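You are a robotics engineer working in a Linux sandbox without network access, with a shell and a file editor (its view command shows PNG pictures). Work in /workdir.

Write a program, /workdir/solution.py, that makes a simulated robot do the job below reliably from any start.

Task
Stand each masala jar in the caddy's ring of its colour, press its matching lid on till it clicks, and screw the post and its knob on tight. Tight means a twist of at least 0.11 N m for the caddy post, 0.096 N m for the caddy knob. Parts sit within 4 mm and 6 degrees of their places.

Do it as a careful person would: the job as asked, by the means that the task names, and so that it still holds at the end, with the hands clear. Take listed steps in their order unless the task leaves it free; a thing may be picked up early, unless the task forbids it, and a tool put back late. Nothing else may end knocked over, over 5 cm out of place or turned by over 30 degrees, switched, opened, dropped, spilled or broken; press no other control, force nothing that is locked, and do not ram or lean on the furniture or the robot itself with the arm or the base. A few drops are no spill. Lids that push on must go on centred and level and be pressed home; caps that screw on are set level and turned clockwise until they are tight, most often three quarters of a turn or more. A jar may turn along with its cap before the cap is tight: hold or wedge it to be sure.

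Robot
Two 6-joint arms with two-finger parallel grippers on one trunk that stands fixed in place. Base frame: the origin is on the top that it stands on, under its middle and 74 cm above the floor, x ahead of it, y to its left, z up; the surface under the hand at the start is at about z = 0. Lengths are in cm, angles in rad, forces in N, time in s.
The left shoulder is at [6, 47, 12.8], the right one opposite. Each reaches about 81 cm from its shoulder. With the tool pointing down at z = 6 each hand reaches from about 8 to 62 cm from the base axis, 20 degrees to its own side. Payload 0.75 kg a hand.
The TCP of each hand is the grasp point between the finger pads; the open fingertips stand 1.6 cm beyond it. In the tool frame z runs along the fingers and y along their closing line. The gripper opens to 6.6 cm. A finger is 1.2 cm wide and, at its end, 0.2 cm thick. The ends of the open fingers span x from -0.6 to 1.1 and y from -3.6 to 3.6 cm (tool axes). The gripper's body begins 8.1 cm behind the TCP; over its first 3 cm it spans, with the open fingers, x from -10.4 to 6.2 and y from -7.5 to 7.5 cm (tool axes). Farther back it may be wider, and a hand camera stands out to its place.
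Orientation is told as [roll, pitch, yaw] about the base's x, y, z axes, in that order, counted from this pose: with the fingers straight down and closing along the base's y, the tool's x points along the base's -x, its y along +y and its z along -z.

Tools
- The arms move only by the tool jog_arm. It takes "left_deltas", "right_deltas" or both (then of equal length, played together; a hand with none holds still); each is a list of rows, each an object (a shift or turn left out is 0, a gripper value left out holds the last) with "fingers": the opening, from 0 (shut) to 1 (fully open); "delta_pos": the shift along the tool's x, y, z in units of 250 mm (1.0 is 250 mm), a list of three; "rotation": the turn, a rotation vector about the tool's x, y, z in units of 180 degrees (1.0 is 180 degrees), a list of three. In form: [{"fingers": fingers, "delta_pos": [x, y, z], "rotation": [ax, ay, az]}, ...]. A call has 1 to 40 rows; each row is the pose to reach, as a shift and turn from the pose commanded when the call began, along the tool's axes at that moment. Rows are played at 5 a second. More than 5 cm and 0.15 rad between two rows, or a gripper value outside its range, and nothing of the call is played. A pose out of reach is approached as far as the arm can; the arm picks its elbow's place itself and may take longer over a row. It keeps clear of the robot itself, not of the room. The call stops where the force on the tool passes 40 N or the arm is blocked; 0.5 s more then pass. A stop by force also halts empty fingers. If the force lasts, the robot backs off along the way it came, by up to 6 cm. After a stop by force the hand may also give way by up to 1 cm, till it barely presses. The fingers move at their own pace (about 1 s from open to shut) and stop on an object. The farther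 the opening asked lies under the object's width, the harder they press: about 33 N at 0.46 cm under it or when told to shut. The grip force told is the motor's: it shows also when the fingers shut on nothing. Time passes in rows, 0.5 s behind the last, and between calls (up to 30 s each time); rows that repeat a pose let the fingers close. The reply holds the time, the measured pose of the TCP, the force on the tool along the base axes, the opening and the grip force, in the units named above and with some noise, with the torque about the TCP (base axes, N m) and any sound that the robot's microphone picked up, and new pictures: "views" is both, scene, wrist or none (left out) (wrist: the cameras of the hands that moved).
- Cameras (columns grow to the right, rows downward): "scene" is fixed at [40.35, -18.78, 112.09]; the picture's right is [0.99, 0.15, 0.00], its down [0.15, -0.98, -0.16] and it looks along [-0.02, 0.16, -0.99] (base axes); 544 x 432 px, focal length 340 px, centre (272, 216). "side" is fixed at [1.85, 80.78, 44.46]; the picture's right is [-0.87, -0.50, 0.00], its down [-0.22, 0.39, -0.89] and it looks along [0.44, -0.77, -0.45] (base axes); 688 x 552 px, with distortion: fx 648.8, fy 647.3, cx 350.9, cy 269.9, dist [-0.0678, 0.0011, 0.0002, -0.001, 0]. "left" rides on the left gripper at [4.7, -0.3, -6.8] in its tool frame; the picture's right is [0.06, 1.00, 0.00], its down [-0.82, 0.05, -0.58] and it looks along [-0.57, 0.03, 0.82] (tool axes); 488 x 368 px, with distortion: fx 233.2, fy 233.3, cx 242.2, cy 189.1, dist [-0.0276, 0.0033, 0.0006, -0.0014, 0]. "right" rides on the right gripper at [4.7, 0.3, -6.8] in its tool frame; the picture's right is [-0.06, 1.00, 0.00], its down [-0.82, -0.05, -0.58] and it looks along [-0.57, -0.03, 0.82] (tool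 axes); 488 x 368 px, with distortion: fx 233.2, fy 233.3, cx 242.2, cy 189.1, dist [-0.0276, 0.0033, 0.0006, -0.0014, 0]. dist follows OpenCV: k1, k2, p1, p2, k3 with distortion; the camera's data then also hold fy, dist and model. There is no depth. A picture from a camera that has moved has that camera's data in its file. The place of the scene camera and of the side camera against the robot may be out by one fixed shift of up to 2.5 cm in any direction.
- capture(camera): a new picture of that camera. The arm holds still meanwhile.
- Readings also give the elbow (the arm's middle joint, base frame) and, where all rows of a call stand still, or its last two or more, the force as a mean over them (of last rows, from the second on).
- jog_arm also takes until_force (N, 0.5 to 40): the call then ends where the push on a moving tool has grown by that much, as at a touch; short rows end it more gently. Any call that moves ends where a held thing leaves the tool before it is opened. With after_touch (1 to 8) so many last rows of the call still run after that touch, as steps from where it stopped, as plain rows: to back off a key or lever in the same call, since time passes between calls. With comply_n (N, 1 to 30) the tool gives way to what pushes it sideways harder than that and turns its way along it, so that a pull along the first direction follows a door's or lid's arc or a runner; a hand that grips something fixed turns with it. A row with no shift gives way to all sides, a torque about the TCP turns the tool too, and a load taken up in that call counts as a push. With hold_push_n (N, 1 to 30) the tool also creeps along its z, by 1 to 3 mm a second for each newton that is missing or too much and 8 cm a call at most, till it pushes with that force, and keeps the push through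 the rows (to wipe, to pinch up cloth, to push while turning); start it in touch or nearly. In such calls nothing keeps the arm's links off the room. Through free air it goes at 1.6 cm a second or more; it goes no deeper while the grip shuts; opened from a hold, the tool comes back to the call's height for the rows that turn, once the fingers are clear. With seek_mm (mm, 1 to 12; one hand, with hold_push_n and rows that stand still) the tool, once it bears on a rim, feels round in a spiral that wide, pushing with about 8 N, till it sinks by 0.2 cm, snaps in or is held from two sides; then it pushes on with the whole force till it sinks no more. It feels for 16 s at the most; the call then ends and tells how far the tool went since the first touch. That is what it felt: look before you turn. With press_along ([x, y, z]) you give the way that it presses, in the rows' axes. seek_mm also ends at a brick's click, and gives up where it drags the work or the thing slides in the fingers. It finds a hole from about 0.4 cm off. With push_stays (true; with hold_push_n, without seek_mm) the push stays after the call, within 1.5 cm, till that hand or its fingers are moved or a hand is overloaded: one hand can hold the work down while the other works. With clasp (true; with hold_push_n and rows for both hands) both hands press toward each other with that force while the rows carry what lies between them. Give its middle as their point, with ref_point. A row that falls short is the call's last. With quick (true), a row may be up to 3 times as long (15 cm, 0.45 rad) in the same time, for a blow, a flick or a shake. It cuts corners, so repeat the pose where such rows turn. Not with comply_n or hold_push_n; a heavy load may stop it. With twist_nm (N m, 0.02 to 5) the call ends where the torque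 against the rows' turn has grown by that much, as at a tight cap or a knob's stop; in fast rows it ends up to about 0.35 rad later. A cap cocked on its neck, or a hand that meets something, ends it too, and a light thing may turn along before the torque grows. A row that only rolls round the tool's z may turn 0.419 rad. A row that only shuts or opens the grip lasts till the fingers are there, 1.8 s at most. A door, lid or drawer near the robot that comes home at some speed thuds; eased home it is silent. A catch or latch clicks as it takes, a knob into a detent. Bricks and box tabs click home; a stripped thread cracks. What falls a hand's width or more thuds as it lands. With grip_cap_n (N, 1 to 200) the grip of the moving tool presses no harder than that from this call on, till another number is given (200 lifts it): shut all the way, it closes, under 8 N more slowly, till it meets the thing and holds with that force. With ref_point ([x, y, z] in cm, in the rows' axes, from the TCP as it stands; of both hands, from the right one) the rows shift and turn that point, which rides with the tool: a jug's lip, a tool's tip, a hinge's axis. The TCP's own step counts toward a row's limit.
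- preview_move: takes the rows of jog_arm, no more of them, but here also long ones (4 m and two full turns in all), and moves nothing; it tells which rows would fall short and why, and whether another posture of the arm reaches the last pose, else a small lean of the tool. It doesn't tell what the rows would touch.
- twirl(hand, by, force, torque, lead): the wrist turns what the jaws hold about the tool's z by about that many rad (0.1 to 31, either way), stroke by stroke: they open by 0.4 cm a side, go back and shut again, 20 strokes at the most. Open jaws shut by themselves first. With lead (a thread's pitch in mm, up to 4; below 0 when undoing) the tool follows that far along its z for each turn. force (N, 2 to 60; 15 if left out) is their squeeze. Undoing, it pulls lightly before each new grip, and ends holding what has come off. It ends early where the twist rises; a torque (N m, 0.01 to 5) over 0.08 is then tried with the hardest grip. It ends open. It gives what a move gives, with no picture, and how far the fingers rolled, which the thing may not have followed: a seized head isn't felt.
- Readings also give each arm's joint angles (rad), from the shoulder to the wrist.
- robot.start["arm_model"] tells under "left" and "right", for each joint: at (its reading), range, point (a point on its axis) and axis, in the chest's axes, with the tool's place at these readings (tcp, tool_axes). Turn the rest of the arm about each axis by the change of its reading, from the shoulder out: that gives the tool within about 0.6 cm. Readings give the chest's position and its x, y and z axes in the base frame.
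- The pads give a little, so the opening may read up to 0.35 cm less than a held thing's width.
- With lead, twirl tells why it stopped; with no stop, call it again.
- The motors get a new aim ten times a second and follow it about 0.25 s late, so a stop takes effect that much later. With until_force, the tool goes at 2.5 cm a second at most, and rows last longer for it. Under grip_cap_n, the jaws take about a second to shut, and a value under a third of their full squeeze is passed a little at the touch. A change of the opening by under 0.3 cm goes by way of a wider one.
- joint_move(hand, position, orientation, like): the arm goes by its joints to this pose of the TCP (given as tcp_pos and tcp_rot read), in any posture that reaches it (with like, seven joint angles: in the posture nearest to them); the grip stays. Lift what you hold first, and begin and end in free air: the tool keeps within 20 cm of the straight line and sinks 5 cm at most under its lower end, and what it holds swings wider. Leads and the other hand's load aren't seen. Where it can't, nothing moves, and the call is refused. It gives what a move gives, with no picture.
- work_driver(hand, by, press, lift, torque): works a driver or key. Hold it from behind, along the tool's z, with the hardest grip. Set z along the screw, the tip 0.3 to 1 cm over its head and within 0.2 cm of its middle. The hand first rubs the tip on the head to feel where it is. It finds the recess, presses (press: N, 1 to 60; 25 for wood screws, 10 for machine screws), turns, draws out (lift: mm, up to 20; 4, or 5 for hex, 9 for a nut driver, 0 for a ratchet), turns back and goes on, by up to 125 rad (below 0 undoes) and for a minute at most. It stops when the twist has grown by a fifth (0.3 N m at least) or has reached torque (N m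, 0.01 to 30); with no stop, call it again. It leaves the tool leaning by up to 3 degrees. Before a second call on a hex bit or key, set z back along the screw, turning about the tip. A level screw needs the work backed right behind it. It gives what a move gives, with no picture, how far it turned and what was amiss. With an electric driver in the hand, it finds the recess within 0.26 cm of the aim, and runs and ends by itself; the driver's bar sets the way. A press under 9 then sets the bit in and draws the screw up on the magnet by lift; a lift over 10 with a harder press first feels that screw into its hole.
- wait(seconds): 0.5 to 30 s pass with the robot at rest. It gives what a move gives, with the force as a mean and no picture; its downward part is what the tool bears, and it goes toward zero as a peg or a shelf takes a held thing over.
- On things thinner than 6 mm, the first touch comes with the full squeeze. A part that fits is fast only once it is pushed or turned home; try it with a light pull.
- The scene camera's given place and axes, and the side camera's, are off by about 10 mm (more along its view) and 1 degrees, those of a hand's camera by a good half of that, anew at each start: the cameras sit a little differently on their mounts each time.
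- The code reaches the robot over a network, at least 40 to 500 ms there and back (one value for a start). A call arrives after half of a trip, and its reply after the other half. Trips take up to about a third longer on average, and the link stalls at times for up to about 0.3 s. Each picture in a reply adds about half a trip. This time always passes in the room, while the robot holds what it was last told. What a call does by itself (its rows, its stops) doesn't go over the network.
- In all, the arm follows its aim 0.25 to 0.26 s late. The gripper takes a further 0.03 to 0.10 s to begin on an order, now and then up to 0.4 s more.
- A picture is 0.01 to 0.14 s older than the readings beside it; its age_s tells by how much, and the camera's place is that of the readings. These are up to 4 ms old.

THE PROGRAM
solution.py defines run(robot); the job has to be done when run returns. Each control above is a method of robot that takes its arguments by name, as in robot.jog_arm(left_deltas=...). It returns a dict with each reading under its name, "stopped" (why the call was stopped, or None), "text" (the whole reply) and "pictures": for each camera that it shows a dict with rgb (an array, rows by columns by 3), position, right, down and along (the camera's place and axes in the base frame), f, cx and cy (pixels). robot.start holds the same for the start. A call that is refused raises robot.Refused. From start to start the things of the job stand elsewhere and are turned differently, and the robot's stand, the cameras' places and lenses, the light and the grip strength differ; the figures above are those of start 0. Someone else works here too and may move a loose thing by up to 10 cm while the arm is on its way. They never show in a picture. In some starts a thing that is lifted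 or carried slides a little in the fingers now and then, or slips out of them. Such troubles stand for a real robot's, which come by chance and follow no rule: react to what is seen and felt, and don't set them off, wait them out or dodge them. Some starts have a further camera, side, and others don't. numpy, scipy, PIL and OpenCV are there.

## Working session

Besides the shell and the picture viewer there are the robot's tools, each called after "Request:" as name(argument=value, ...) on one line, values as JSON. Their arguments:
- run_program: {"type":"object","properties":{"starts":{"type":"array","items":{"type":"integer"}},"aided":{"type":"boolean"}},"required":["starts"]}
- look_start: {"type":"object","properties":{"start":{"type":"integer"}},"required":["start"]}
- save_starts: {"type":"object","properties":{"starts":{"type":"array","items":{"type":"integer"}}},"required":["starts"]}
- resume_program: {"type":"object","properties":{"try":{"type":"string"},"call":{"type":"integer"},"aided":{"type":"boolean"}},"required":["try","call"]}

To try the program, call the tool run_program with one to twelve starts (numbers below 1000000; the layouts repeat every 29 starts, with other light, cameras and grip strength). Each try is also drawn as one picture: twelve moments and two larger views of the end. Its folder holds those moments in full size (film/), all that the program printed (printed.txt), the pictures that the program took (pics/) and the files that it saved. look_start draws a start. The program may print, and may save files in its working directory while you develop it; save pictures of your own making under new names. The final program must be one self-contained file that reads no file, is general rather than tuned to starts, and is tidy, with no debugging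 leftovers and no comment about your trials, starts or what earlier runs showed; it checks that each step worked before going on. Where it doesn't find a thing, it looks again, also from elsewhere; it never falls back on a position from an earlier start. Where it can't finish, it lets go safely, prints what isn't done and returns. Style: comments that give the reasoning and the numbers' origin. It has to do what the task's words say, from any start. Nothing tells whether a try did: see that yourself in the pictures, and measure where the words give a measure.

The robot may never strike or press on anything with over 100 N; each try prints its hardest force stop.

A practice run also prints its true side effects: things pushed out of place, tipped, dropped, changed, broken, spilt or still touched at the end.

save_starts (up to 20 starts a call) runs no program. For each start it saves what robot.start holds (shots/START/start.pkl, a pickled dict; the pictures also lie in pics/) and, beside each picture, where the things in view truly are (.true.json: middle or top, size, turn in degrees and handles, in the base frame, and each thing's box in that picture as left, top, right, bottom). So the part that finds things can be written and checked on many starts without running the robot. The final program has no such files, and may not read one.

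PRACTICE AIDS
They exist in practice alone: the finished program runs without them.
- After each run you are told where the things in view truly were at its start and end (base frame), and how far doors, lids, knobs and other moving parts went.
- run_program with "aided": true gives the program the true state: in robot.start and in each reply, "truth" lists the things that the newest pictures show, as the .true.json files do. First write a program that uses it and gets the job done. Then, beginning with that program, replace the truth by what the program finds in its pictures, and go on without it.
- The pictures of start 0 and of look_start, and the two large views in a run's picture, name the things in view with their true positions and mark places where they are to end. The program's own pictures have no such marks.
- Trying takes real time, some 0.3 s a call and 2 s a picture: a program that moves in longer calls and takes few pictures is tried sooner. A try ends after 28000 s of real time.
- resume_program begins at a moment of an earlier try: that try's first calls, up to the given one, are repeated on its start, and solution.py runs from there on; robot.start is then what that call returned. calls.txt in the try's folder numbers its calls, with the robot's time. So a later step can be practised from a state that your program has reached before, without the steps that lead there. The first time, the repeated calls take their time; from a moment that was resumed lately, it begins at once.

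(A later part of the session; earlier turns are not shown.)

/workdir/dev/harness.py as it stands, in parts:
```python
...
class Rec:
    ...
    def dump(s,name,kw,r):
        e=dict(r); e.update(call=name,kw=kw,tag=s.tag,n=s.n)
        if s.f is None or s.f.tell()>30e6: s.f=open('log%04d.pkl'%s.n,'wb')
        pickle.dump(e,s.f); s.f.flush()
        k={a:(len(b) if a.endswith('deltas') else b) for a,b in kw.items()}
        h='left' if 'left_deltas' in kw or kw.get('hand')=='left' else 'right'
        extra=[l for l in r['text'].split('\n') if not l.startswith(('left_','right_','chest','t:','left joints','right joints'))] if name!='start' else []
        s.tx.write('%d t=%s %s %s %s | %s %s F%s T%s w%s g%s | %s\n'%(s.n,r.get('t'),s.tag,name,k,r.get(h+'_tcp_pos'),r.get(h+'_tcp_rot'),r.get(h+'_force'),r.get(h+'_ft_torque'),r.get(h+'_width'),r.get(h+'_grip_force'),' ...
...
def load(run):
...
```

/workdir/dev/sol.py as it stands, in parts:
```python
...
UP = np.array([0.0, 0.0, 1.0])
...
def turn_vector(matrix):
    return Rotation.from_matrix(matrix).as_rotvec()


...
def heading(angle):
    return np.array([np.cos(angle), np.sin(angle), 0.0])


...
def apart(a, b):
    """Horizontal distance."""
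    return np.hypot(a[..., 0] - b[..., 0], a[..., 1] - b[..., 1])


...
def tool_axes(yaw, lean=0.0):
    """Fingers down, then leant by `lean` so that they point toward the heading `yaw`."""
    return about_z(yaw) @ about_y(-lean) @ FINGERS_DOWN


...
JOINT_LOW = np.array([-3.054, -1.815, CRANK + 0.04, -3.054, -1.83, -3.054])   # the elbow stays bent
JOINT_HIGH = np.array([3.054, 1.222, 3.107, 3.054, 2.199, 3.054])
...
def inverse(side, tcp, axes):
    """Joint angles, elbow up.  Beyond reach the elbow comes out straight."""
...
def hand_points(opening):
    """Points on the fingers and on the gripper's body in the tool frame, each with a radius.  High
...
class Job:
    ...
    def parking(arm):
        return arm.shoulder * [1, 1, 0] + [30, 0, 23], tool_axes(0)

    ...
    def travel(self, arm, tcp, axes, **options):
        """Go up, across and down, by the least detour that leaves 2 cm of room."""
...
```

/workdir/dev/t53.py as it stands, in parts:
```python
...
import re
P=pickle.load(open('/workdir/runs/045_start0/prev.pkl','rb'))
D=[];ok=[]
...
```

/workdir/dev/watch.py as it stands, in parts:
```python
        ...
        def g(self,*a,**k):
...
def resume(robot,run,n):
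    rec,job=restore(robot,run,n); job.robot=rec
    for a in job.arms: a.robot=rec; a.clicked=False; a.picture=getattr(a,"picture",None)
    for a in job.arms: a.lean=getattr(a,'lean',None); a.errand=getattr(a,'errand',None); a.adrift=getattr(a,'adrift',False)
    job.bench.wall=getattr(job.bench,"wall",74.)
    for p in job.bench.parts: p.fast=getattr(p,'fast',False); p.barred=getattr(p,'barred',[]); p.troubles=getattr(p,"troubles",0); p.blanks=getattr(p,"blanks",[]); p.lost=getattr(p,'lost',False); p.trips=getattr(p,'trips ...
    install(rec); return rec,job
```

View /workdir/runs/057_start1015/film.png

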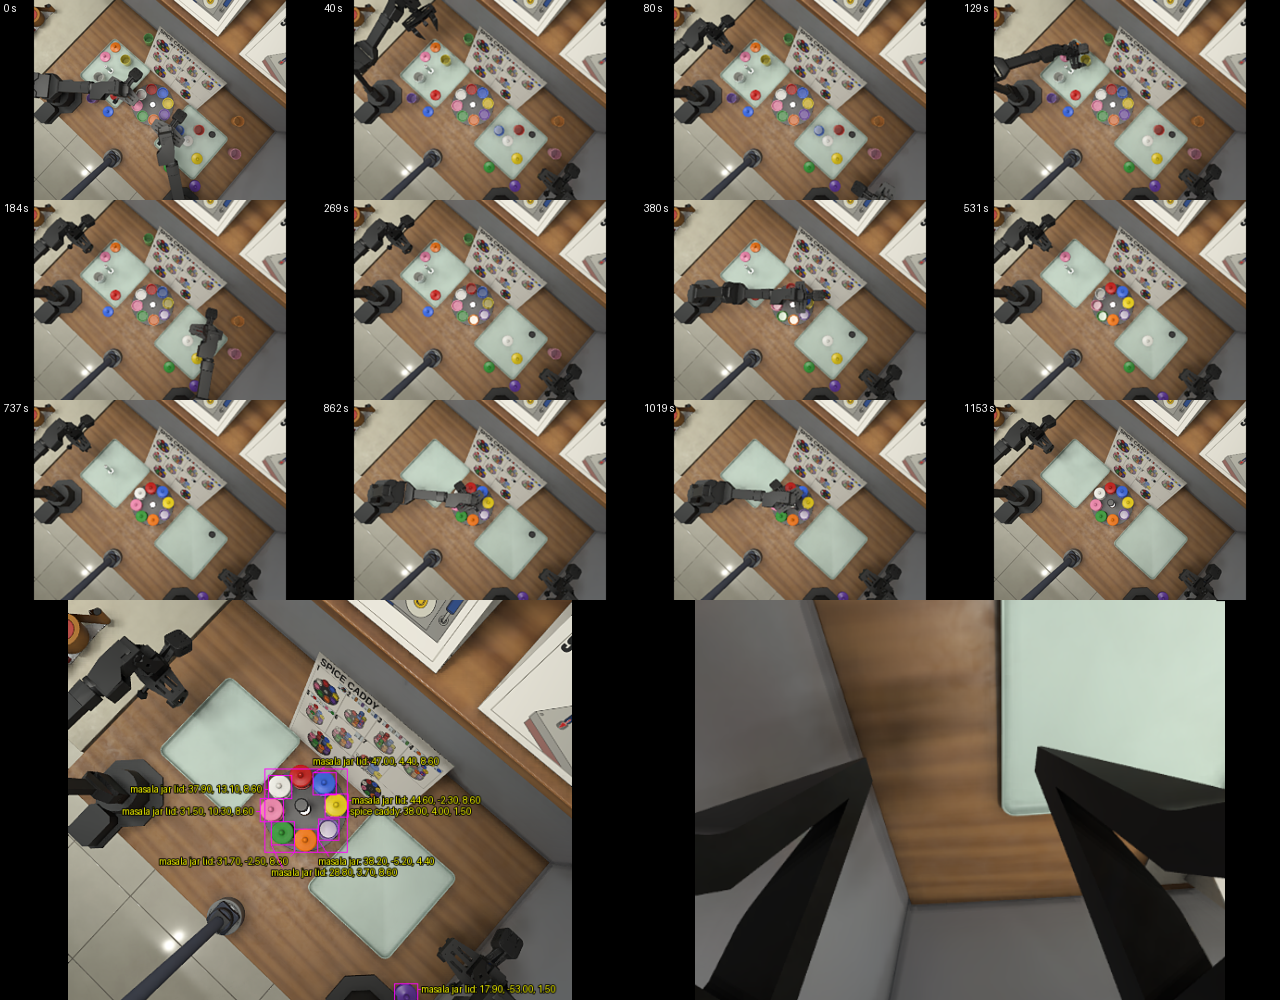

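```bash
cd /workdir; sed -n 235,252p runs/057_start1015/replies.txt | cut -c1-900; cat dev/harness.py; ls runs/*/prev.pkl
```

```text
234 t=432.5 pick jog_arm {'right_deltas': 8, 'views': 'wrist'} | [21.04, -44.37, 11.93] [0.058, 0.15, 0.11] F[0.6, -0.3, 1.4] T[-0.06, 0.15, 0.03] w6.6 g0.0 | 
235 t=444.8 pick jog_arm {'right_deltas': 31, 'views': 'wrist'} | [21.61, -49.73, 10.1] [0.003, -0.674, -2.733] F[-0.1, 0.8, 1.9] T[0.06, 0.13, -0.05] w6.6 g0.1 | 
236 t=445.9 pick jog_arm {'right_deltas': 2} | [19.57, -50.81, 8.09] [0.007, -0.686, -2.744] F[3.9, 0.1, -1.2] T[0.04, 0.1, -0.06] w3.27 g0.1 | right hand out of reach, approached as far as the arm can: row 2 (row 2: the arm would meet the robot's body; short by 2.1 cm and 0.0 rad)
237 t=446.9 pick jog_arm {'right_deltas': 4, 'views': 'wrist'} | [19.07, -51.42, 6.91] [0.023, -0.677, -2.752] F[1.5, 1.3, 0.7] T[0.03, 0.12, -0.06] w3.27 g0.1 | right hand out of reach, approached as far as the arm can: row 2 (row 2: the arm would meet the robot's body; short by 1.5 cm and 0.017 rad)
238 t=447.7 pick jog_arm {'right_deltas': 1} | [19.05, -51.43, 6.9] [0.023, -0.679, -2.752] F[1.1, -0.3, 0.7] T[0.05, 0.12, -0.07] w3.27 g0.1 | right hand out of reach, approached as far as the arm can: row 1 (row 1: the arm would meet the robot's body; short by 1.0 cm and 0.017 rad)
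239 t=448.5 pick jog_arm {'right_deltas': 1} | [19.04, -51.43, 6.89] [0.023, -0.679, -2.752] F[2.0, 0.1, 1.4] T[0.02, 0.08, -0.07] w3.27 g0.0 | right hand out of reach, approached as far as the arm can: row 1 (row 1: the arm would meet the robot's body; short by 1.0 cm and 0.017 rad)
240 t=449.3 pick jog_arm {'right_deltas': 1} | [19.03, -51.43, 6.89] [0.023, -0.679, -2.752] F[0.3, 0.8, 0.6] T[-0.03, 0.06, -0.06] w3.27 g0.1 | right hand out of reach, approached as far as the arm can: row 1 (row 1: the arm would meet the robot's body; short by 1.0 cm and 0.017 rad)
241 t=450.0 pick jog_arm {'right_deltas': 1} | [19.02, -51.44, 6.88] [0.023, -0.679, -2.752] F[1.7, -0.8, 0.8] T[0.01, 0.11, -0.07] w3.27 g0.0 | right hand out of reach, approached as far as the arm can: row 1 (row 1: the arm would meet the robot's body; short by 1.0 cm and 0.017 rad)
242 t=450.8 pick jog_arm {'right_deltas': 2} | [19.0, -51.43, 6.88] [0.023, -0.679, -2.752] F[1.3, 0.3, 1.0] T[0.02, 0.08, -0.03] w3.27 g0.2 | right hand out of reach, approached as far as the arm can: row 1 (row 1: the arm would meet the robot's body; short by 1.5 cm and 0.017 rad)
243 t=451.6 pick jog_arm {'right_deltas': 2} | [18.99, -51.43, 6.88] [0.023, -0.679, -2.752] F[1.3, -0.5, 0.0] T[0.03, 0.11, -0.05] w3.27 g0.0 | right hand out of reach, approached as far as the arm can: row 1 (row 1: the arm would meet the robot's body; short by 2.0 cm and 0.017 rad)
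244 t=452.4 pick jog_arm {'right_deltas': 2} | [18.98, -51.43, 6.87] [0.023, -0.679, -2.752] F[0.8, -0.1, 1.5] T[0.01, 0.06, -0.07] w3.27 g0.1 | right hand out of reach, approached as far as the arm can: row 1 (row 1: the arm would meet the robot's body; short by 1.9 cm and 0.035 rad)
245 t=453.2 recover jog_arm {'right_deltas': 1} | [18.98, -51.43, 6.87] [0.023, -0.679, -2.752] F[1.9, 0.6, 0.9] T[0.06, 0.08, -0.05] w3.27 g0.0 | 
246 t=454.3 recover jog_arm {'right_deltas': 1} | [19.09, -51.71, 6.89] [0.04, -0.679, -2.759] F[5.4, -3.0, 0.1] T[-0.02, 0.03, -0.02] w5.81 g0.1 | 
247 t=455.7 recover jog_arm {'right_deltas': 4} | [20.83, -50.24, 24.05] [-0.031, -0.674, -2.691] F[1.1, -0.3, -1.3] T[0.05, -0.06, 0.0] w5.89 g0.1 | 
248 t=456.5 recover jog_arm {'right_deltas': 1} | [20.84, -50.24, 24.18] [-0.031, -0.674, -2.691] F[0.1, 1.0, -2.4] T[0.06, -0.13, 0.04] w5.89 g0.0 | 
249 t=457.5 recover jog_arm {'right_deltas': 1} | [20.83, -50.27, 24.22] [-0.029, -0.673, -2.693] F[0.1, -0.3, -2.5] T[0.1, -0.12, 0.0] w6.57 g0.0 | 
250 t=458.5 recover jog_arm {'right_deltas': 2} | [20.8, -50.28, 24.34] [-0.033, -0.677, -2.686] F[0.5, 0.5, -3.0] T[0.04, -0.09, 0.01] w6.57 g0.0 | 
251 t=463.6 plan jog_arm {'right_deltas': 2} | [21.19, -50.37, 27.14] [-0.02, -0.649, -2.682] F[-0.7, 0.5, -2.9] T[0.08, -0.16, 0.01] w6.57 g0.1 | 
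import sys,os,pickle,time,copy
sys.path.insert(0,'/workdir/dev')
import numpy as np, sol
np.set_printoptions(precision=2,suppress=True,linewidth=200)
class Rec:
    """robot proxy: counts and logs the calls"""
    def __init__(s,robot,n=0):
        s._r=robot; s.start=robot.start; s.Refused=robot.Refused; s.n=n; s.tag=''; s.f=None; s.tx=open('replies.txt','w'); s.dump('start',{},robot.start); s.truth=robot.start.get('truth')
    def dump(s,name,kw,r):
        e=dict(r); e.update(call=name,kw=kw,tag=s.tag,n=s.n)
        if s.f is None or s.f.tell()>30e6: s.f=open('log%04d.pkl'%s.n,'wb')
        pickle.dump(e,s.f); s.f.flush()
        k={a:(len(b) if a.endswith('deltas') else b) for a,b in kw.items()}
        h='left' if 'left_deltas' in kw or kw.get('hand')=='left' else 'right'
        extra=[l for l in r['text'].split('\n') if not l.startswith(('left_','right_','chest','t:','left joints','right joints'))] if name!='start' else []
        s.tx.write('%d t=%s %s %s %s | %s %s F%s T%s w%s g%s | %s\n'%(s.n,r.get('t'),s.tag,name,k,r.get(h+'_tcp_pos'),r.get(h+'_tcp_rot'),r.get(h+'_force'),r.get(h+'_ft_torque'),r.get(h+'_width'),r.get(h+'_grip_force'),' / '.join(extra))); s.tx.flush()
    def __getattr__(s,name):
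        if name.startswith('__'): raise AttributeError(name)
        f=getattr(s._r,name)
        def call(**kw):
            s.n+=1; r=f(**kw); s.dump(name,kw,r); s.truth=r.get('truth') or s.truth; return r
        return call
    def __reduce__(s): return (str,('robot',))
def checkpoint(rec,state,name=''):
    pickle.dump(state,open('state_%d.pkl'%rec.n,'wb')); print('checkpoint',rec.n,name,flush=True)
def restore(robot,run,n):
    return Rec(robot,n),pickle.load(open('/workdir/runs/%s/state_%d.pkl'%(run,n),'rb'))
def load(run):
    import glob; out=[]
    for name in sorted(glob.glob('/workdir/runs/%s/log*.pkl'%run)):
        f=open(name,'rb')
        while True:
            try: out.append(pickle.load(f))
            except Exception: break
    return out
runs/032_start0/prev.pkl
runs/045_start0/prev.pkl
```

```bash
cd /workdir; cat src/c_shape.py | sed -n 1,145p
```

```text
# ---------------------------------------------------------------- the parts' shapes

class Shape:
    """A round part, given by its profile: (radius, height) from the foot up.

    It is pinched `pinch` above its foot, where the shut fingers read `width`.  From very close,
    its outline is to be trusted from the height `sharp` up.
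    """

    def __init__(self, name, profile, pinch=None, width=None, creases=(), sharp=-1):
        self.name, self.pinch, self.width, self.creases, self.sharp = name, pinch, width, creases, sharp
        self.r, self.z = np.array(profile, float).T
        self.radius, self.height = self.r.max(), self.z.max()
        self.tiers = [(r, z) for r, z in profile if not ((self.r >= r) & (self.z > z)).any()]
        # Outward normal of the underside, of each band between two circles, and of the top.
        self.normals = unit(np.vstack([[0, -1], np.c_[np.diff(self.z), -np.diff(self.r)], [0, 1]]))

    def blocks(self, eye, points, margin=0.0):
        """Which points the part hides from the eye; all in the part's own frame."""
        rays, span = unit(eye - points), self.radius + self.height / 2
        middle = np.maximum((([0, 0, self.height / 2] - points) * rays).sum(1), span + 0.2)
        walk = points[:, None] + rays[:, None] * (middle[:, None] + np.linspace(-span, span, 60))[..., None]
        radius = np.interp(walk[..., 2], self.z, self.r + margin, left=0, right=0)
        return (np.hypot(walk[..., 0], walk[..., 1]) < radius).any(1)

    def outline(self, eye, spacing=0.3):
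        """Points and tangents of the silhouette and the visible creases, seen from the eye."""
        distance, toward = max(np.hypot(eye[0], eye[1]), 1e-6), bearing(eye)
        points, tangents = [], []
        for i, (r, z) in enumerate(zip(self.r, self.z)):
            angle = np.linspace(0, 2 * np.pi, int(2 * np.pi * r / spacing) + 6, endpoint=False)
            below, above = (n_r * (distance * np.cos(angle - toward) - r) + n_z * (eye[2] - z) > 0
                            for n_r, n_z in self.normals[i:i + 2])
            (r0, z0), (r1, z1) = self.normals[i:i + 2]
            if r0 * z1 > z0 * r1:   # only a convex corner can be seen in silhouette
                angle = angle[below | above if i in self.creases else below != above]
                points.append(np.c_[r * np.cos(angle), r * np.sin(angle), np.full(len(angle), z)])
                tangents.append(np.c_[-np.sin(angle), np.cos(angle), np.zeros(len(angle))])
            grazing = (r - z1 / r1 * (eye[2] - z)) / distance if i + 1 < len(self.r) and r1 > 0.01 else 2
            if abs(grazing) < 1:
                for angle in toward + np.array([-1, 1]) * np.arccos(grazing):
                    first, last = (self.r[k] * heading(angle) + self.z[k] * UP for k in (i, i + 1))
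                    count = int(np.linalg.norm(last - first) / spacing) + 1
                    points.append(first + (np.arange(count)[:, None] + 0.5) / count * (last - first))
                    tangents.append(np.tile(last - first, (count, 1)))
        points, tangents = np.vstack(points), np.vstack(tangents)
        seen = ~self.blocks(eye, points, -0.04)
        return points[seen], tangents[seen]

    def extent(self, cos):
        """Heights over its foot's middle of its lowest and highest point, at tilts with these cosines."""
        along, across = np.multiply.outer(cos, self.z), np.multiply.outer(np.sqrt(np.abs(1 - cos ** 2)), self.r)
        return (along - across).min(-1), (along + across).max(-1)

    def hull(self, place, axes):
        """Points all over the part's surface, in a given pose."""
        return place + np.vstack([circles(z * UP[None], r, 16)[0] for r, z in zip(self.r, self.z)]) @ axes.T

    def sharp_outline(self, eye):
        points, tangents = self.outline(eye)
        return points[points[:, 2] > self.sharp], tangents[points[:, 2] > self.sharp]


# Profiles fitted to close pictures from several sides.
JAR = Shape("jar", [(2.53, 0), (2.87, 6.2), (2.8, 6.4)], 4.9, 5.43)
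LID = Shape("lid", [(3.2, 0), (3.2, 0.52), (2.7, 0.98), (0.72, 1.4), (0.75, 2.0), (0.62, 2.4),
                    (0.33, 2.87), (0.1, 3.0)], 2.0, 1.38)
POST = Shape("post", [(1.55, 0), (1.55, 0.45), (0.88, 0.6), (0.88, 10.32), (0.8, 10.4), (0.29, 10.41),
                      (0.29, 11.38), (0.18, 11.5)], 6.8, 1.66, creases=(4,), sharp=10)   # its shaft mirrors
KNOB = Shape("knob", [(1.22, 0), (1.22, 1.6), (1.82, 1.62), (1.82, 2.95), (1.5, 3.3)], 1.7, 3.62)
# The caddy is a round plate with eight rings and, in its middle, a hub that bears the post's stud.
PLATE = Shape("plate", [(12.5, 0), (12.5, 1.0)])
RING = Shape("ring", [(3.26, 0), (3.26, 1.8)], creases=(1,))
HUB = Shape("hub", [(1.95, 0), (1.62, 0.73), (0.28, 0.75), (0.28, 2.0)], creases=(1,))

# The rings follow each other counter-clockwise in this order.  Hue (degrees) and saturation are
# those that the hand cameras show.
SHADES = {"blue": (224, 0.67), "red": (2, 0.74), "white": (0, 0), "pink": (336, 0.42),
          "green": (120, 0.55), "orange": (26, 0.82), "purple": (268, 0.54), "yellow": (52, 0.77)}
COLOURS = list(SHADES)
RINGS = 9.09 * np.array([heading(i * np.pi / 4) for i in range(8)])
RING_TOP = PLATE.height + RING.height


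def circles(centres, radius, count):
    """Points and tangents of level circles."""
    spokes = np.array([heading(a) for a in np.linspace(0, 2 * np.pi, count, endpoint=False)])
    return ((centres[:, None] + radius * spokes).reshape(-1, 3),
            np.tile(np.cross(UP, spokes), (len(centres), 1)))


RING_OUTLINE = circles(RINGS + RING_TOP * UP, RING.radius, 48)


def colour_maps(view, vivid=1.0):
    """For each colour, how well every pixel and its neighbours match it, from 0 to 1.

    With vivid at 1 the rings stand out from the wood; the jars are paler than that.
    """
    hue, saturation, value = cv2.split(cv2.cvtColor(view.rgb.astype(np.float32), cv2.COLOR_RGB2HSV))
    maps = {}
    for colour, (own_hue, own_saturation) in SHADES.items():
        if colour == "white":
            match = np.clip((0.2 - saturation) / 0.08, 0, 1) * np.clip((value - 80) / 30, 0, 1)
        else:
            match = np.exp(-0.5 * (((hue - own_hue + 180) % 360 - 180) / 10) ** 2) * (value > 30)
            match *= np.clip((saturation - vivid * (0.24 if own_saturation < 0.6 else 0.51)) / 0.16, 0, 1)
        maps[colour] = cv2.GaussianBlur((match * view.clear).astype(np.float32), (0, 0), 2)
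    return maps


def ring_score(view, maps, places, axes, tops=(RING_TOP,) * 8):
    """How well the rings' colours show where each of many poses of the caddy would put them.

    tops are the heights of the rings, or of the jars or lids that fill them.
    """
    total = 0
    for colour, ring, top in zip(COLOURS, RINGS, tops):
        points = circles((ring + top * UP)[None], 2.7, 10)[0]
        world = places[:, None] + points @ np.swapaxes(axes, -1, -2)
        total = total + sample(maps[colour], view.project(world)).mean(1) * (0.3 if colour == "white" else 1)
    return total


def search_caddy(view, near, within, tops=(RING_TOP,) * 8):
    """By its ring colours alone, the caddy's score (up to 7.3), place and axes."""
    maps = colour_maps(view)
    grid = np.mgrid[-within:within + 0.1:1.5, -within:within + 0.1:1.5, 0:1].reshape(3, -1).T + near
    yaws = np.radians(np.arange(0, 360, 9))
    scores = np.array([ring_score(view, maps, grid, about_z(yaw), tops) for yaw in yaws])
    i, j = np.unravel_index(scores.argmax(), scores.shape)
    x, score = climb(lambda x: ring_score(view, maps, grid[j] + x * [1, 1, 0], turn((yaws[i] + x[:, 2:]) * UP), tops),
                     [0.8, 0.8, 0.08], rounds=4)
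    return score, grid[j] + x * [1, 1, 0], about_z(yaws[i] + x[2])


def match_rings(view, place, axes):
    """The empty caddy's pose, free in all six ways, in the picture of an uncalibrated camera."""
    maps = colour_maps(view)
    x, _ = climb(lambda x: ring_score(view, maps, place + x[:, :3], turn(x[:, 3:]) @ axes),
                 [2, 2, 1, 0.05, 0.05, 0.1])
    return fit_outline([view], lambda eye: RING_OUTLINE, place + x[:3], turn(x[3:]) @ axes,
                       [2, 2, 2, 0.1, 0.1, 0.1], (10, 8, 8, 6, 6, 4, 4, 3, 2, 2))
```

```bash
cd /workdir; grep -h "out of reach" runs/0[45]*/replies.txt | sed 's/.*| [a-z]* hand out of reach, approached as far as the arm can: //' | sed 's/[0-9]\+\(\.[0-9]*\)\?/N/g' | sort | uniq -c | sort -rn | head -20; grep -H "robot's body" runs/0[3-5]*/replies.txt | cut -c1-330 | head -50
cat > tmp/p1.py <<'EOF'
import sys; sys.path.insert(0,'/workdir/dev')
from harness import *
from sol import *
D=pickle.load(open('/workdir/runs/045_start0/prev.pkl','rb'))
import collections
print(collections.Counter(re.sub(r'[\d.]+','N',d[4])[:260] for d in D).most_common(8))
EOF
python3 tmp/p1.py
```

```text
     37 row N (row N: the arm would meet the robot's body; short by N cm and N rad)
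      5 row N (row N: the arm is stretched; short by N cm and N rad)
runs/031_start105/replies.txt:230 t=449.5 pick jog_arm {'right_deltas': 1} | [17.95, -36.16, 8.4] [0.038, -0.274, -0.704] F[0.4, -0.3, 1.9] T[-0.1, 0.04, -0.04] w3.19 g0.0 | right hand out of reach, approached as far as the arm can: row 1 (row 1: the arm would meet the robot's body; short by 0.9 cm and 0.0 rad)
runs/031_start105/replies.txt:235 t=457.4 pick jog_arm {'right_deltas': 1} | [18.6, -36.6, 7.41] [0.031, -0.279, -0.875] F[-0.6, 1.2, 2.0] T[-0.1, 0.07, -0.05] w3.19 g0.0 | right hand out of reach, approached as far as the arm can: row 1 (row 1: the arm would meet the robot's body; short by 0.4 cm and 0.0 rad)
runs/040_start118/replies.txt:222 t=536.5 pick jog_arm {'left_deltas': 2} | [18.57, 66.1, 5.01] [0.105, 0.578, -2.663] F[-0.4, 0.1, 2.4] T[-0.1, 0.03, -0.12] w6.59 g0.1 | left hand out of reach, approached as far as the arm can: row 2 (row 2: the arm would meet the robot's body; short by 0.7 cm and 0.0 rad)
runs/040_start118/replies.txt:229 t=547.8 pick jog_arm {'left_deltas': 2} | [18.51, 66.16, 4.93] [0.092, 0.567, -2.67] F[0.3, 0.3, 1.1] T[-0.07, 0.0, -0.1] w6.59 g0.0 | left hand out of reach, approached as far as the arm can: row 2 (row 2: the arm would meet the robot's body; short by 0.6 cm and 0.0 rad)
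runs/040_start118/replies.txt:304 t=703.7 pick jog_arm {'left_deltas': 2} | [18.43, 66.14, 4.76] [0.098, 0.564, -2.667] F[-0.6, -0.1, 1.1] T[-0.07, -0.03, -0.09] w6.59 g0.1 | left hand out of reach, approached as far as the arm can: row 2 (row 2: the arm would meet the robot's body; short by 0.5 cm and 0.0 rad)
runs/040_start118/replies.txt:311 t=714.8 pick jog_arm {'left_deltas': 2} | [18.49, 66.27, 4.66] [0.093, 0.557, -2.665] F[-0.2, 0.4, 2.3] T[-0.07, -0.01, -0.09] w6.59 g0.2 | left hand out of reach, approached as far as the arm can: row 2 (row 2: the arm would meet the robot's body; short by 0.4 cm and 0.0 rad)
runs/040_start118/replies.txt:318 t=726.1 pick jog_arm {'left_deltas': 2} | [18.56, 66.2, 4.78] [0.098, 0.566, -2.669] F[0.2, 0.7, 2.6] T[-0.07, -0.03, -0.1] w6.59 g0.1 | left hand out of reach, approached as far as the arm can: row 2 (row 2: the arm would meet the robot's body; short by 0.4 cm and 0.0 rad)
runs/040_start118/replies.txt:325 t=743.9 pick jog_arm {'left_deltas': 2} | [19.13, 64.8, 6.38] [0.082, 0.571, -2.656] F[-1.3, 1.3, 1.6] T[-0.1, -0.09, -0.1] w6.59 g0.0 | left hand out of reach, approached as far as the arm can: row 2 (row 2: the arm would meet the robot's body; short by 2.3 cm and 0.0 rad)
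runs/040_start118/replies.txt:332 t=755.6 pick jog_arm {'left_deltas': 2} | [19.11, 65.13, 4.95] [0.419, 0.534, -2.477] F[-0.7, 0.5, 2.7] T[-0.13, -0.06, -0.13] w6.59 g0.0 | left hand out of reach, approached as far as the arm can: row 2 (row 2: the arm would meet the robot's body; short by 0.7 cm and 0.0 rad)
runs/044_start128/replies.txt:345 t=647.2 pick jog_arm {'left_deltas': 3} | [12.25, 36.17, 10.39] [0.026, -0.588, 2.781] F[0.0, -0.7, 2.0] T[0.09, 0.1, -0.03] w3.58 g0.1 | left hand out of reach, approached as far as the arm can: row 3 (row 3: the arm would meet the robot's body; short by 1.3 cm and 0.0 rad)
runs/044_start128/replies.txt:346 t=648.0 pick jog_arm {'left_deltas': 1} | [12.21, 36.16, 10.38] [0.026, -0.588, 2.777] F[0.2, 0.3, 2.3] T[0.03, 0.08, -0.03] w3.58 g0.1 | left hand out of reach, approached as far as the arm can: row 1 (row 1: the arm would meet the robot's body; short by 1.9 cm and 0.0 rad)
runs/044_start128/replies.txt:347 t=648.8 pick jog_arm {'left_deltas': 1} | [12.21, 36.16, 10.37] [0.026, -0.588, 2.777] F[0.5, -0.3, 2.8] T[0.05, 0.07, -0.05] w3.58 g0.1 | left hand out of reach, approached as far as the arm can: row 1 (row 1: the arm would meet the robot's body; short by 1.9 cm and 0.0 rad)
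runs/044_start128/replies.txt:355 t=660.6 pick jog_arm {'left_deltas': 3} | [12.2, 36.37, 10.53] [0.025, -0.585, 2.785] F[0.7, -0.8, 1.1] T[0.08, 0.15, 0.0] w3.57 g0.1 | left hand out of reach, approached as far as the arm can: row 3 (row 3: the arm would meet the robot's body; short by 1.5 cm and 0.0 rad)
runs/044_start128/replies.txt:356 t=661.4 pick jog_arm {'left_deltas': 2} | [12.19, 36.38, 10.51] [0.025, -0.585, 2.785] F[0.1, 0.2, 2.6] T[0.1, 0.1, -0.02] w3.57 g0.0 | left hand out of reach, approached as far as the arm can: row 1 (row 1: the arm would meet the robot's body; short by 1.1 cm and 0.0 rad)
runs/044_start128/replies.txt:357 t=662.2 pick jog_arm {'left_deltas': 2} | [12.18, 36.38, 10.5] [0.024, -0.587, 2.786] F[-0.3, 0.0, 2.3] T[0.09, 0.11, -0.04] w3.57 g0.1 | left hand out of reach, approached as far as the arm can: row 1 (row 1: the arm would meet the robot's body; short by 1.1 cm and 0.0 rad)
runs/044_start128/replies.txt:366 t=682.0 pick jog_arm {'left_deltas': 3} | [11.87, 36.43, 10.07] [0.037, -0.567, 1.38] F[-0.3, 0.2, 2.7] T[0.12, 0.06, 0.07] w3.56 g0.0 | left hand out of reach, approached as far as the arm can: row 3 (row 3: the arm would meet the robot's body; short by 0.9 cm and 0.0 rad)
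runs/044_start128/replies.txt:367 t=682.8 pick jog_arm {'left_deltas': 1} | [11.87, 36.44, 10.05] [0.037, -0.567, 1.38] F[-0.2, -1.2, 2.4] T[0.15, 0.1, 0.06] w3.56 g0.0 | left hand out of reach, approached as far as the arm can: row 1 (row 1: the arm would meet the robot's body; short by 1.7 cm and 0.017 rad)
runs/044_start128/replies.txt:368 t=683.6 pick jog_arm {'left_deltas': 1} | [11.87, 36.45, 10.04] [0.037, -0.569, 1.38] F[0.1, -1.0, 2.4] T[0.13, 0.06, 0.05] w3.56 g0.0 | left hand out of reach, approached as far as the arm can: row 1 (row 1: the arm would meet the robot's body; short by 1.7 cm and 0.017 rad)
runs/046_start128/replies.txt:345 t=643.4 pick jog_arm {'left_deltas': 3} | [11.87, 36.59, 10.1] [-0.019, 0.185, -1.051] F[0.4, 0.7, 2.7] T[0.18, 0.02, -0.03] w3.58 g0.3 | left hand out of reach, approached as far as the arm can: row 3 (row 3: the arm would meet the robot's body; short by 1.5 cm and 0.0 rad)
runs/046_start128/replies.txt:346 t=644.2 pick jog_arm {'left_deltas': 2} | [11.86, 36.6, 10.09] [-0.019, 0.185, -1.051] F[0.4, 0.7, 2.0] T[0.13, 0.05, -0.03] w3.58 g0.0 | left hand out of reach, approached as far as the arm can: row 1 (row 1: the arm would meet the robot's body; short by 1.1 cm and 0.0 rad)
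runs/046_start128/replies.txt:347 t=645.0 pick jog_arm {'left_deltas': 2} | [11.86, 36.6, 10.08] [-0.019, 0.185, -1.051] F[-0.2, 0.6, 2.4] T[0.13, 0.08, 0.01] w3.58 g0.1 | left hand out of reach, approached as far as the arm can: row 1 (row 1: the arm would meet the robot's body; short by 1.0 cm and 0.0 rad)
runs/047_start128/replies.txt:345 t=642.6 pick jog_arm {'left_deltas': 3} | [11.8, 36.6, 10.04] [-0.017, 0.182, -1.052] F[0.3, 0.7, 2.7] T[0.15, 0.06, -0.01] w3.57 g0.3 | left hand out of reach, approached as far as the arm can: row 3 (row 3: the arm would meet the robot's body; short by 1.5 cm and 0.0 rad)
runs/047_start128/replies.txt:346 t=643.5 pick jog_arm {'left_deltas': 2} | [11.8, 36.6, 10.02] [-0.017, 0.182, -1.052] F[0.0, 0.9, 1.4] T[0.11, 0.09, -0.01] w3.57 g0.1 | left hand out of reach, approached as far as the arm can: row 1 (row 1: the arm would meet the robot's body; short by 1.1 cm and 0.0 rad)
runs/047_start128/replies.txt:347 t=644.2 pick jog_arm {'left_deltas': 2} | [11.79, 36.61, 10.01] [-0.017, 0.182, -1.052] F[0.0, -0.1, 1.8] T[0.09, 0.09, 0.01] w3.57 g0.0 | left hand out of reach, approached as far as the arm can: row 1 (row 1: the arm would meet the robot's body; short by 1.0 cm and 0.0 rad)
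runs/049_start157/replies.txt:385 t=715.4 pick jog_arm {'left_deltas': 3} | [11.76, 36.51, 10.09] [-0.016, 0.178, -1.023] F[0.5, 0.5, 2.4] T[0.14, 0.05, -0.03] w3.6 g0.0 | left hand out of reach, approached as far as the arm can: row 3 (row 3: the arm would meet the robot's body; short by 1.4 cm and 0.0 rad)
runs/049_start157/replies.txt:386 t=716.3 pick jog_arm {'left_deltas': 2} | [11.75, 36.52, 10.07] [-0.017, 0.178, -1.023] F[0.2, 0.9, 2.2] T[0.09, 0.04, 0.0] w3.6 g0.0 | left hand out of reach, approached as far as the arm can: row 1 (row 1: the arm would meet the robot's body; short by 1.1 cm and 0.0 rad)
runs/049_start157/replies.txt:387 t=717.2 pick jog_arm {'left_deltas': 2} | [11.75, 36.53, 10.06] [-0.017, 0.178, -1.023] F[-0.2, 0.3, 1.9] T[0.16, 0.06, -0.02] w3.6 g0.0 | left hand out of reach, approached as far as the arm can: row 1 (row 1: the arm would meet the robot's body; short by 1.0 cm and 0.0 rad)
runs/051_start215/replies.txt:378 t=776.6 pick jog_arm {'left_deltas': 3} | [11.86, 36.69, 10.16] [-0.017, 0.178, -1.042] F[0.1, 0.1, 2.5] T[0.1, 0.13, 0.01] w3.55 g0.0 | left hand out of reach, approached as far as the arm can: row 3 (row 3: the arm would meet the robot's body; short by 1.7 cm and 0.0 rad)
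runs/051_start215/replies.txt:379 t=777.6 pick jog_arm {'left_deltas': 2} | [11.86, 36.7, 10.14] [-0.017, 0.178, -1.042] F[-0.9, 0.4, 2.1] T[0.1, 0.09, 0.01] w3.55 g0.0 | left hand out of reach, approached as far as the arm can: row 1 (row 1: the arm would meet the robot's body; short by 1.2 cm and 0.0 rad)
runs/051_start215/replies.txt:380 t=778.6 pick jog_arm {'left_deltas': 2} | [11.85, 36.71, 10.13] [-0.017, 0.18, -1.042] F[0.0, -1.2, 2.5] T[0.12, 0.08, 0.06] w3.55 g0.0 | left hand out of reach, approached as far as the arm can: row 1 (row 1: the arm would meet the robot's body; short by 1.1 cm and 0.0 rad)
runs/057_start1015/replies.txt:236 t=445.9 pick jog_arm {'right_deltas': 2} | [19.57, -50.81, 8.09] [0.007, -0.686, -2.744] F[3.9, 0.1, -1.2] T[0.04, 0.1, -0.06] w3.27 g0.1 | right hand out of reach, approached as far as the arm can: row 2 (row 2: the arm would meet the robot's body; short by 2.1 cm and 0.0 rad)
runs/057_start1015/replies.txt:237 t=446.9 pick jog_arm {'right_deltas': 4, 'views': 'wrist'} | [19.07, -51.42, 6.91] [0.023, -0.677, -2.752] F[1.5, 1.3, 0.7] T[0.03, 0.12, -0.06] w3.27 g0.1 | right hand out of reach, approached as far as the arm can: row 2 (row 2: the arm would meet the robot's body; short by 1.5 cm and 0.017 r
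runs/057_start1015/replies.txt:238 t=447.7 pick jog_arm {'right_deltas': 1} | [19.05, -51.43, 6.9] [0.023, -0.679, -2.752] F[1.1, -0.3, 0.7] T[0.05, 0.12, -0.07] w3.27 g0.1 | right hand out of reach, approached as far as the arm can: row 1 (row 1: the arm would meet the robot's body; short by 1.0 cm and 0.017 rad)
runs/057_start1015/replies.txt:239 t=448.5 pick jog_arm {'right_deltas': 1} | [19.04, -51.43, 6.89] [0.023, -0.679, -2.752] F[2.0, 0.1, 1.4] T[0.02, 0.08, -0.07] w3.27 g0.0 | right hand out of reach, approached as far as the arm can: row 1 (row 1: the arm would meet the robot's body; short by 1.0 cm and 0.017 rad)
runs/057_start1015/replies.txt:240 t=449.3 pick jog_arm {'right_deltas': 1} | [19.03, -51.43, 6.89] [0.023, -0.679, -2.752] F[0.3, 0.8, 0.6] T[-0.03, 0.06, -0.06] w3.27 g0.1 | right hand out of reach, approached as far as the arm can: row 1 (row 1: the arm would meet the robot's body; short by 1.0 cm and 0.017 rad)
runs/057_start1015/replies.txt:241 t=450.0 pick jog_arm {'right_deltas': 1} | [19.02, -51.44, 6.88] [0.023, -0.679, -2.752] F[1.7, -0.8, 0.8] T[0.01, 0.11, -0.07] w3.27 g0.0 | right hand out of reach, approached as far as the arm can: row 1 (row 1: the arm would meet the robot's body; short by 1.0 cm and 0.017 rad)
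runs/057_start1015/replies.txt:242 t=450.8 pick jog_arm {'right_deltas': 2} | [19.0, -51.43, 6.88] [0.023, -0.679, -2.752] F[1.3, 0.3, 1.0] T[0.02, 0.08, -0.03] w3.27 g0.2 | right hand out of reach, approached as far as the arm can: row 1 (row 1: the arm would meet the robot's body; short by 1.5 cm and 0.017 rad)
runs/057_start1015/replies.txt:243 t=451.6 pick jog_arm {'right_deltas': 2} | [18.99, -51.43, 6.88] [0.023, -0.679, -2.752] F[1.3, -0.5, 0.0] T[0.03, 0.11, -0.05] w3.27 g0.0 | right hand out of reach, approached as far as the arm can: row 1 (row 1: the arm would meet the robot's body; short by 2.0 cm and 0.017 rad)
runs/057_start1015/replies.txt:244 t=452.4 pick jog_arm {'right_deltas': 2} | [18.98, -51.43, 6.87] [0.023, -0.679, -2.752] F[0.8, -0.1, 1.5] T[0.01, 0.06, -0.07] w3.27 g0.1 | right hand out of reach, approached as far as the arm can: row 1 (row 1: the arm would meet the robot's body; short by 1.9 cm and 0.035 rad)
[("left hand would fall short: row N (row N: the arm would meet the robot's body; short by N cm and N rad; no clear posture reaches the last pose from here)", 300), ('every row is in reach', 158), ("left hand would fall short: row N (row N: the arm would meet the robot's body; short by N cm and N rad; no clear posture reaches the last pose from here; it does with the tool turned by [N, N, N] rad about the base axes)", 99), ("left hand would fall short: row N (row N: the arm would meet the robot's body; short by N cm and N rad; no clear posture reaches the last pose from here; it does with the tool turned by [N, N, -N] rad about the base axes)", 82), ("left hand would fall short: row N (row N: the arm would meet the robot's body; short by N cm and N rad; no clear posture reaches the last pose from here; it does with the tool turned by [-N, N,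 -N] rad about the base axes)", 48), ("left hand would fall short: row N (row N: the arm would meet the robot's body; short by N cm and N rad; no clear posture reaches the last pose from here; it does with the tool turned by [-N, N, N] rad about the base axes)", 44), ('left hand would fall short: row N, N (row N: joint N at its end (N is at the shoulder); short by N cm and N rad; no clear posture reaches the last pose from here)', 14), ('left hand would fall short: row N, N (row N: joint N at its end (N is at the shoulder); short by N cm and N rad; another posture of the arm reaches the last pose)', 6)]
```

```bash
cd /workdir; cat > solution.py <<'EOF'
import sys; sys.path.insert(0,'/workdir/dev')
from watch import *
def about_x(a):
    c,s=np.cos(a),np.sin(a); return np.array([[1,0,0],[0,c,-s],[0,s,c]])
def run(robot):
    rec,job=resume(robot,'057_start1015',234); arm=job.arms[1]
    job.travel(arm,*job.parking(arm)); g=np.random.default_rng(0); out=[]
    print(arm.offsets)
    while len(out)<1100:
        b=g.uniform(-1.0,1.6); r=g.uniform(11.5,16.5); z=g.uniform(2.4,7) if g.random()<.7 else g.uniform(7,12); yaw=b+g.uniform(-3.1,3.1); lean=g.uniform(-.7,.9); side=g.uniform(-.5,.5)*(g.random()<.5); w=g.choice([1.4,3.2,6.6])
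        p=arm.shoulder*[1,1,0]+r*heading(b)+z*UP; ax=tool_axes(yaw,lean)@about_x(side); q=inverse('right',p,ax)
        if not((q>JOINT_LOW+.06)&(q<JOINT_HIGH-.06)).all() or q[4]<.25: continue
        hand=hand_points(w); P=p+hand[:,:3]@ax.T
        guard=np.maximum(apart(P,arm.shoulder)-11.3,P[:,2]-8.6).min()
        if guard<-.7: continue
        s,sa=arm.aim; way=[(arm.shoulder*[1,1,0]+30*heading(b)+20*UP,tool_axes(b)),(p+10*heading(b)+6*UP,ax),(p,ax)]
        rows=[{"delta_pos":(sa.T@(t-s)/25).tolist(),"rotation":(turn_vector(sa.T@a)/np.pi).tolist(),"fingers":w/6.6} for t,a in way]
        try: t=robot.preview_move(right_deltas=rows)['text']
        except robot.Refused as e: t='REFUSED '+str(e)
        out.append((p,ax,w,(b,r,z,yaw,lean,side),t))
    pickle.dump(out,open('prev.pkl','wb'))
    for o in out[:3]: print(o[3],o[4][:300])
EOF
```

```text
(no output)
```

Request:
resume_program(try="057_start1015", call=234)

```text
start 1015: the program ran to its end; ended at 525 s after 1101 calls; force stops 0; side effects: none; picture: runs/058_start1015/film.png
truly, at the start (base frame, cm): spice caddy middle [38.1, 3.8, 1.5], turned -89.0 degrees; masala jar middle [37.1, -17.5, 3.6], turned -90.0 degrees; masala jar middle [46.9, 33.1, 3.6], turned -50.0 degrees; masala jar middle [17.2, 32.2, 3.2], turned -63.0 degrees; masala jar middle [63.5, -38.9, 3.2], turned 54.0 degrees; masala jar middle [65.6, 31.8, 3.2], turned -177.0 degrees; masala jar middle [48.5, -49.0, 3.2], turned 138.0 degrees; masala jar middle [28.9, 37.7, 3.6], turned -28.0 degrees; masala jar middle [44.9, -25.5, 3.6], turned 73.0 degrees; masala jar lid middle [17.0, 21.0, 1.5], turned 1.0 degrees; masala jar lid middle [32.1, -36.3, 1.9], turned 77.0 degrees; masala jar lid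 middle [19.7, -45.5, 1.5], turned 85.0 degrees; masala jar lid middle [49.0, 45.1, 1.9], turned 18.0 degrees; masala jar lid middle [17.6, -27.6, 1.5], turned -98.0 degrees; masala jar lid middle [40.4, 45.7, 1.9], turned 92.0 degrees; masala jar lid middle [36.1, -25.6, 1.9], turned -10.0 degrees
truly, at the end (base frame, cm): spice caddy middle [38.1, 3.8, 1.5], turned -89.0 degrees; masala jar middle [47.2, 4.1, 4.4], turned -83.0 degrees; masala jar middle [44.7, -2.5, 4.4], turned -93.0 degrees; masala jar middle [38.3, -5.4, 4.4], turned -67.0 degrees; masala jar middle [31.8, -2.7, 4.4], turned 27.0 degrees; masala jar middle [29.0, 3.5, 4.4], turned -37.0 degrees; masala jar middle [31.6, 10.1, 4.4], turned -153.0 degrees; masala jar middle [38.0, 12.9, 4.4], turned -58.0 degrees; masala jar middle [44.5, 10.4, 4.4], turned 152.0 degrees; masala jar lid middle [47.2, 4.1, 8.6], turned 24.0 degrees; masala jar lid middle [44.7, -2.5, 8.6], turned 104.0 degrees; masala jar lid middle [17.9, -53.0, 1.5], turned 79.0 degrees; masala jar lid middle [49.0, 45.1, 1.9], turned 18.0 degrees; masala jar lid middle [17.6, -27.6, 1.5], turned -98.0 degrees; masala jar lid middle [40.4, 45.7, 1.9], turned 92.0 degrees; masala jar lid middle [36.1, -25.6, 1.9], turned -10.0 degrees
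[ 0.035 -0.003  0.013 -0.066 -0.024 -0.11 ]
(1.5927458330519486, 16.40417669388115, 5.3921126708319544, 2.761115562591777, -0.07772572163343383, -0.0) every row is in reach
(0.3659212384368873, 13.051209377794779, 6.491644038005401, 3.0569910373656355, -0.12752768526548752, 0.07152983072976093) right hand would fall short: row 2, 3 (row 2: joint 6 at its end (1 is at the shoulder); short by 1.3 cm and 0.436 rad; no clear posture reaches the last pose from here; it does with the tool turned by [-0.175, 0.192, -0.017] rad about the base axes)
(-0.12143081368145348, 13.458095002640807, 8.135787967666898, 0.6423294833720097, -0.5655754502681842, 0.0) right hand would fall short: row 3 (row 3: the arm would meet the robot's body; short by 0.6 cm and 0.0 rad; no clear posture reaches the last pose from here; it does with the tool turned by [0.035, 0.489, -0.192] rad about the base axes)
```

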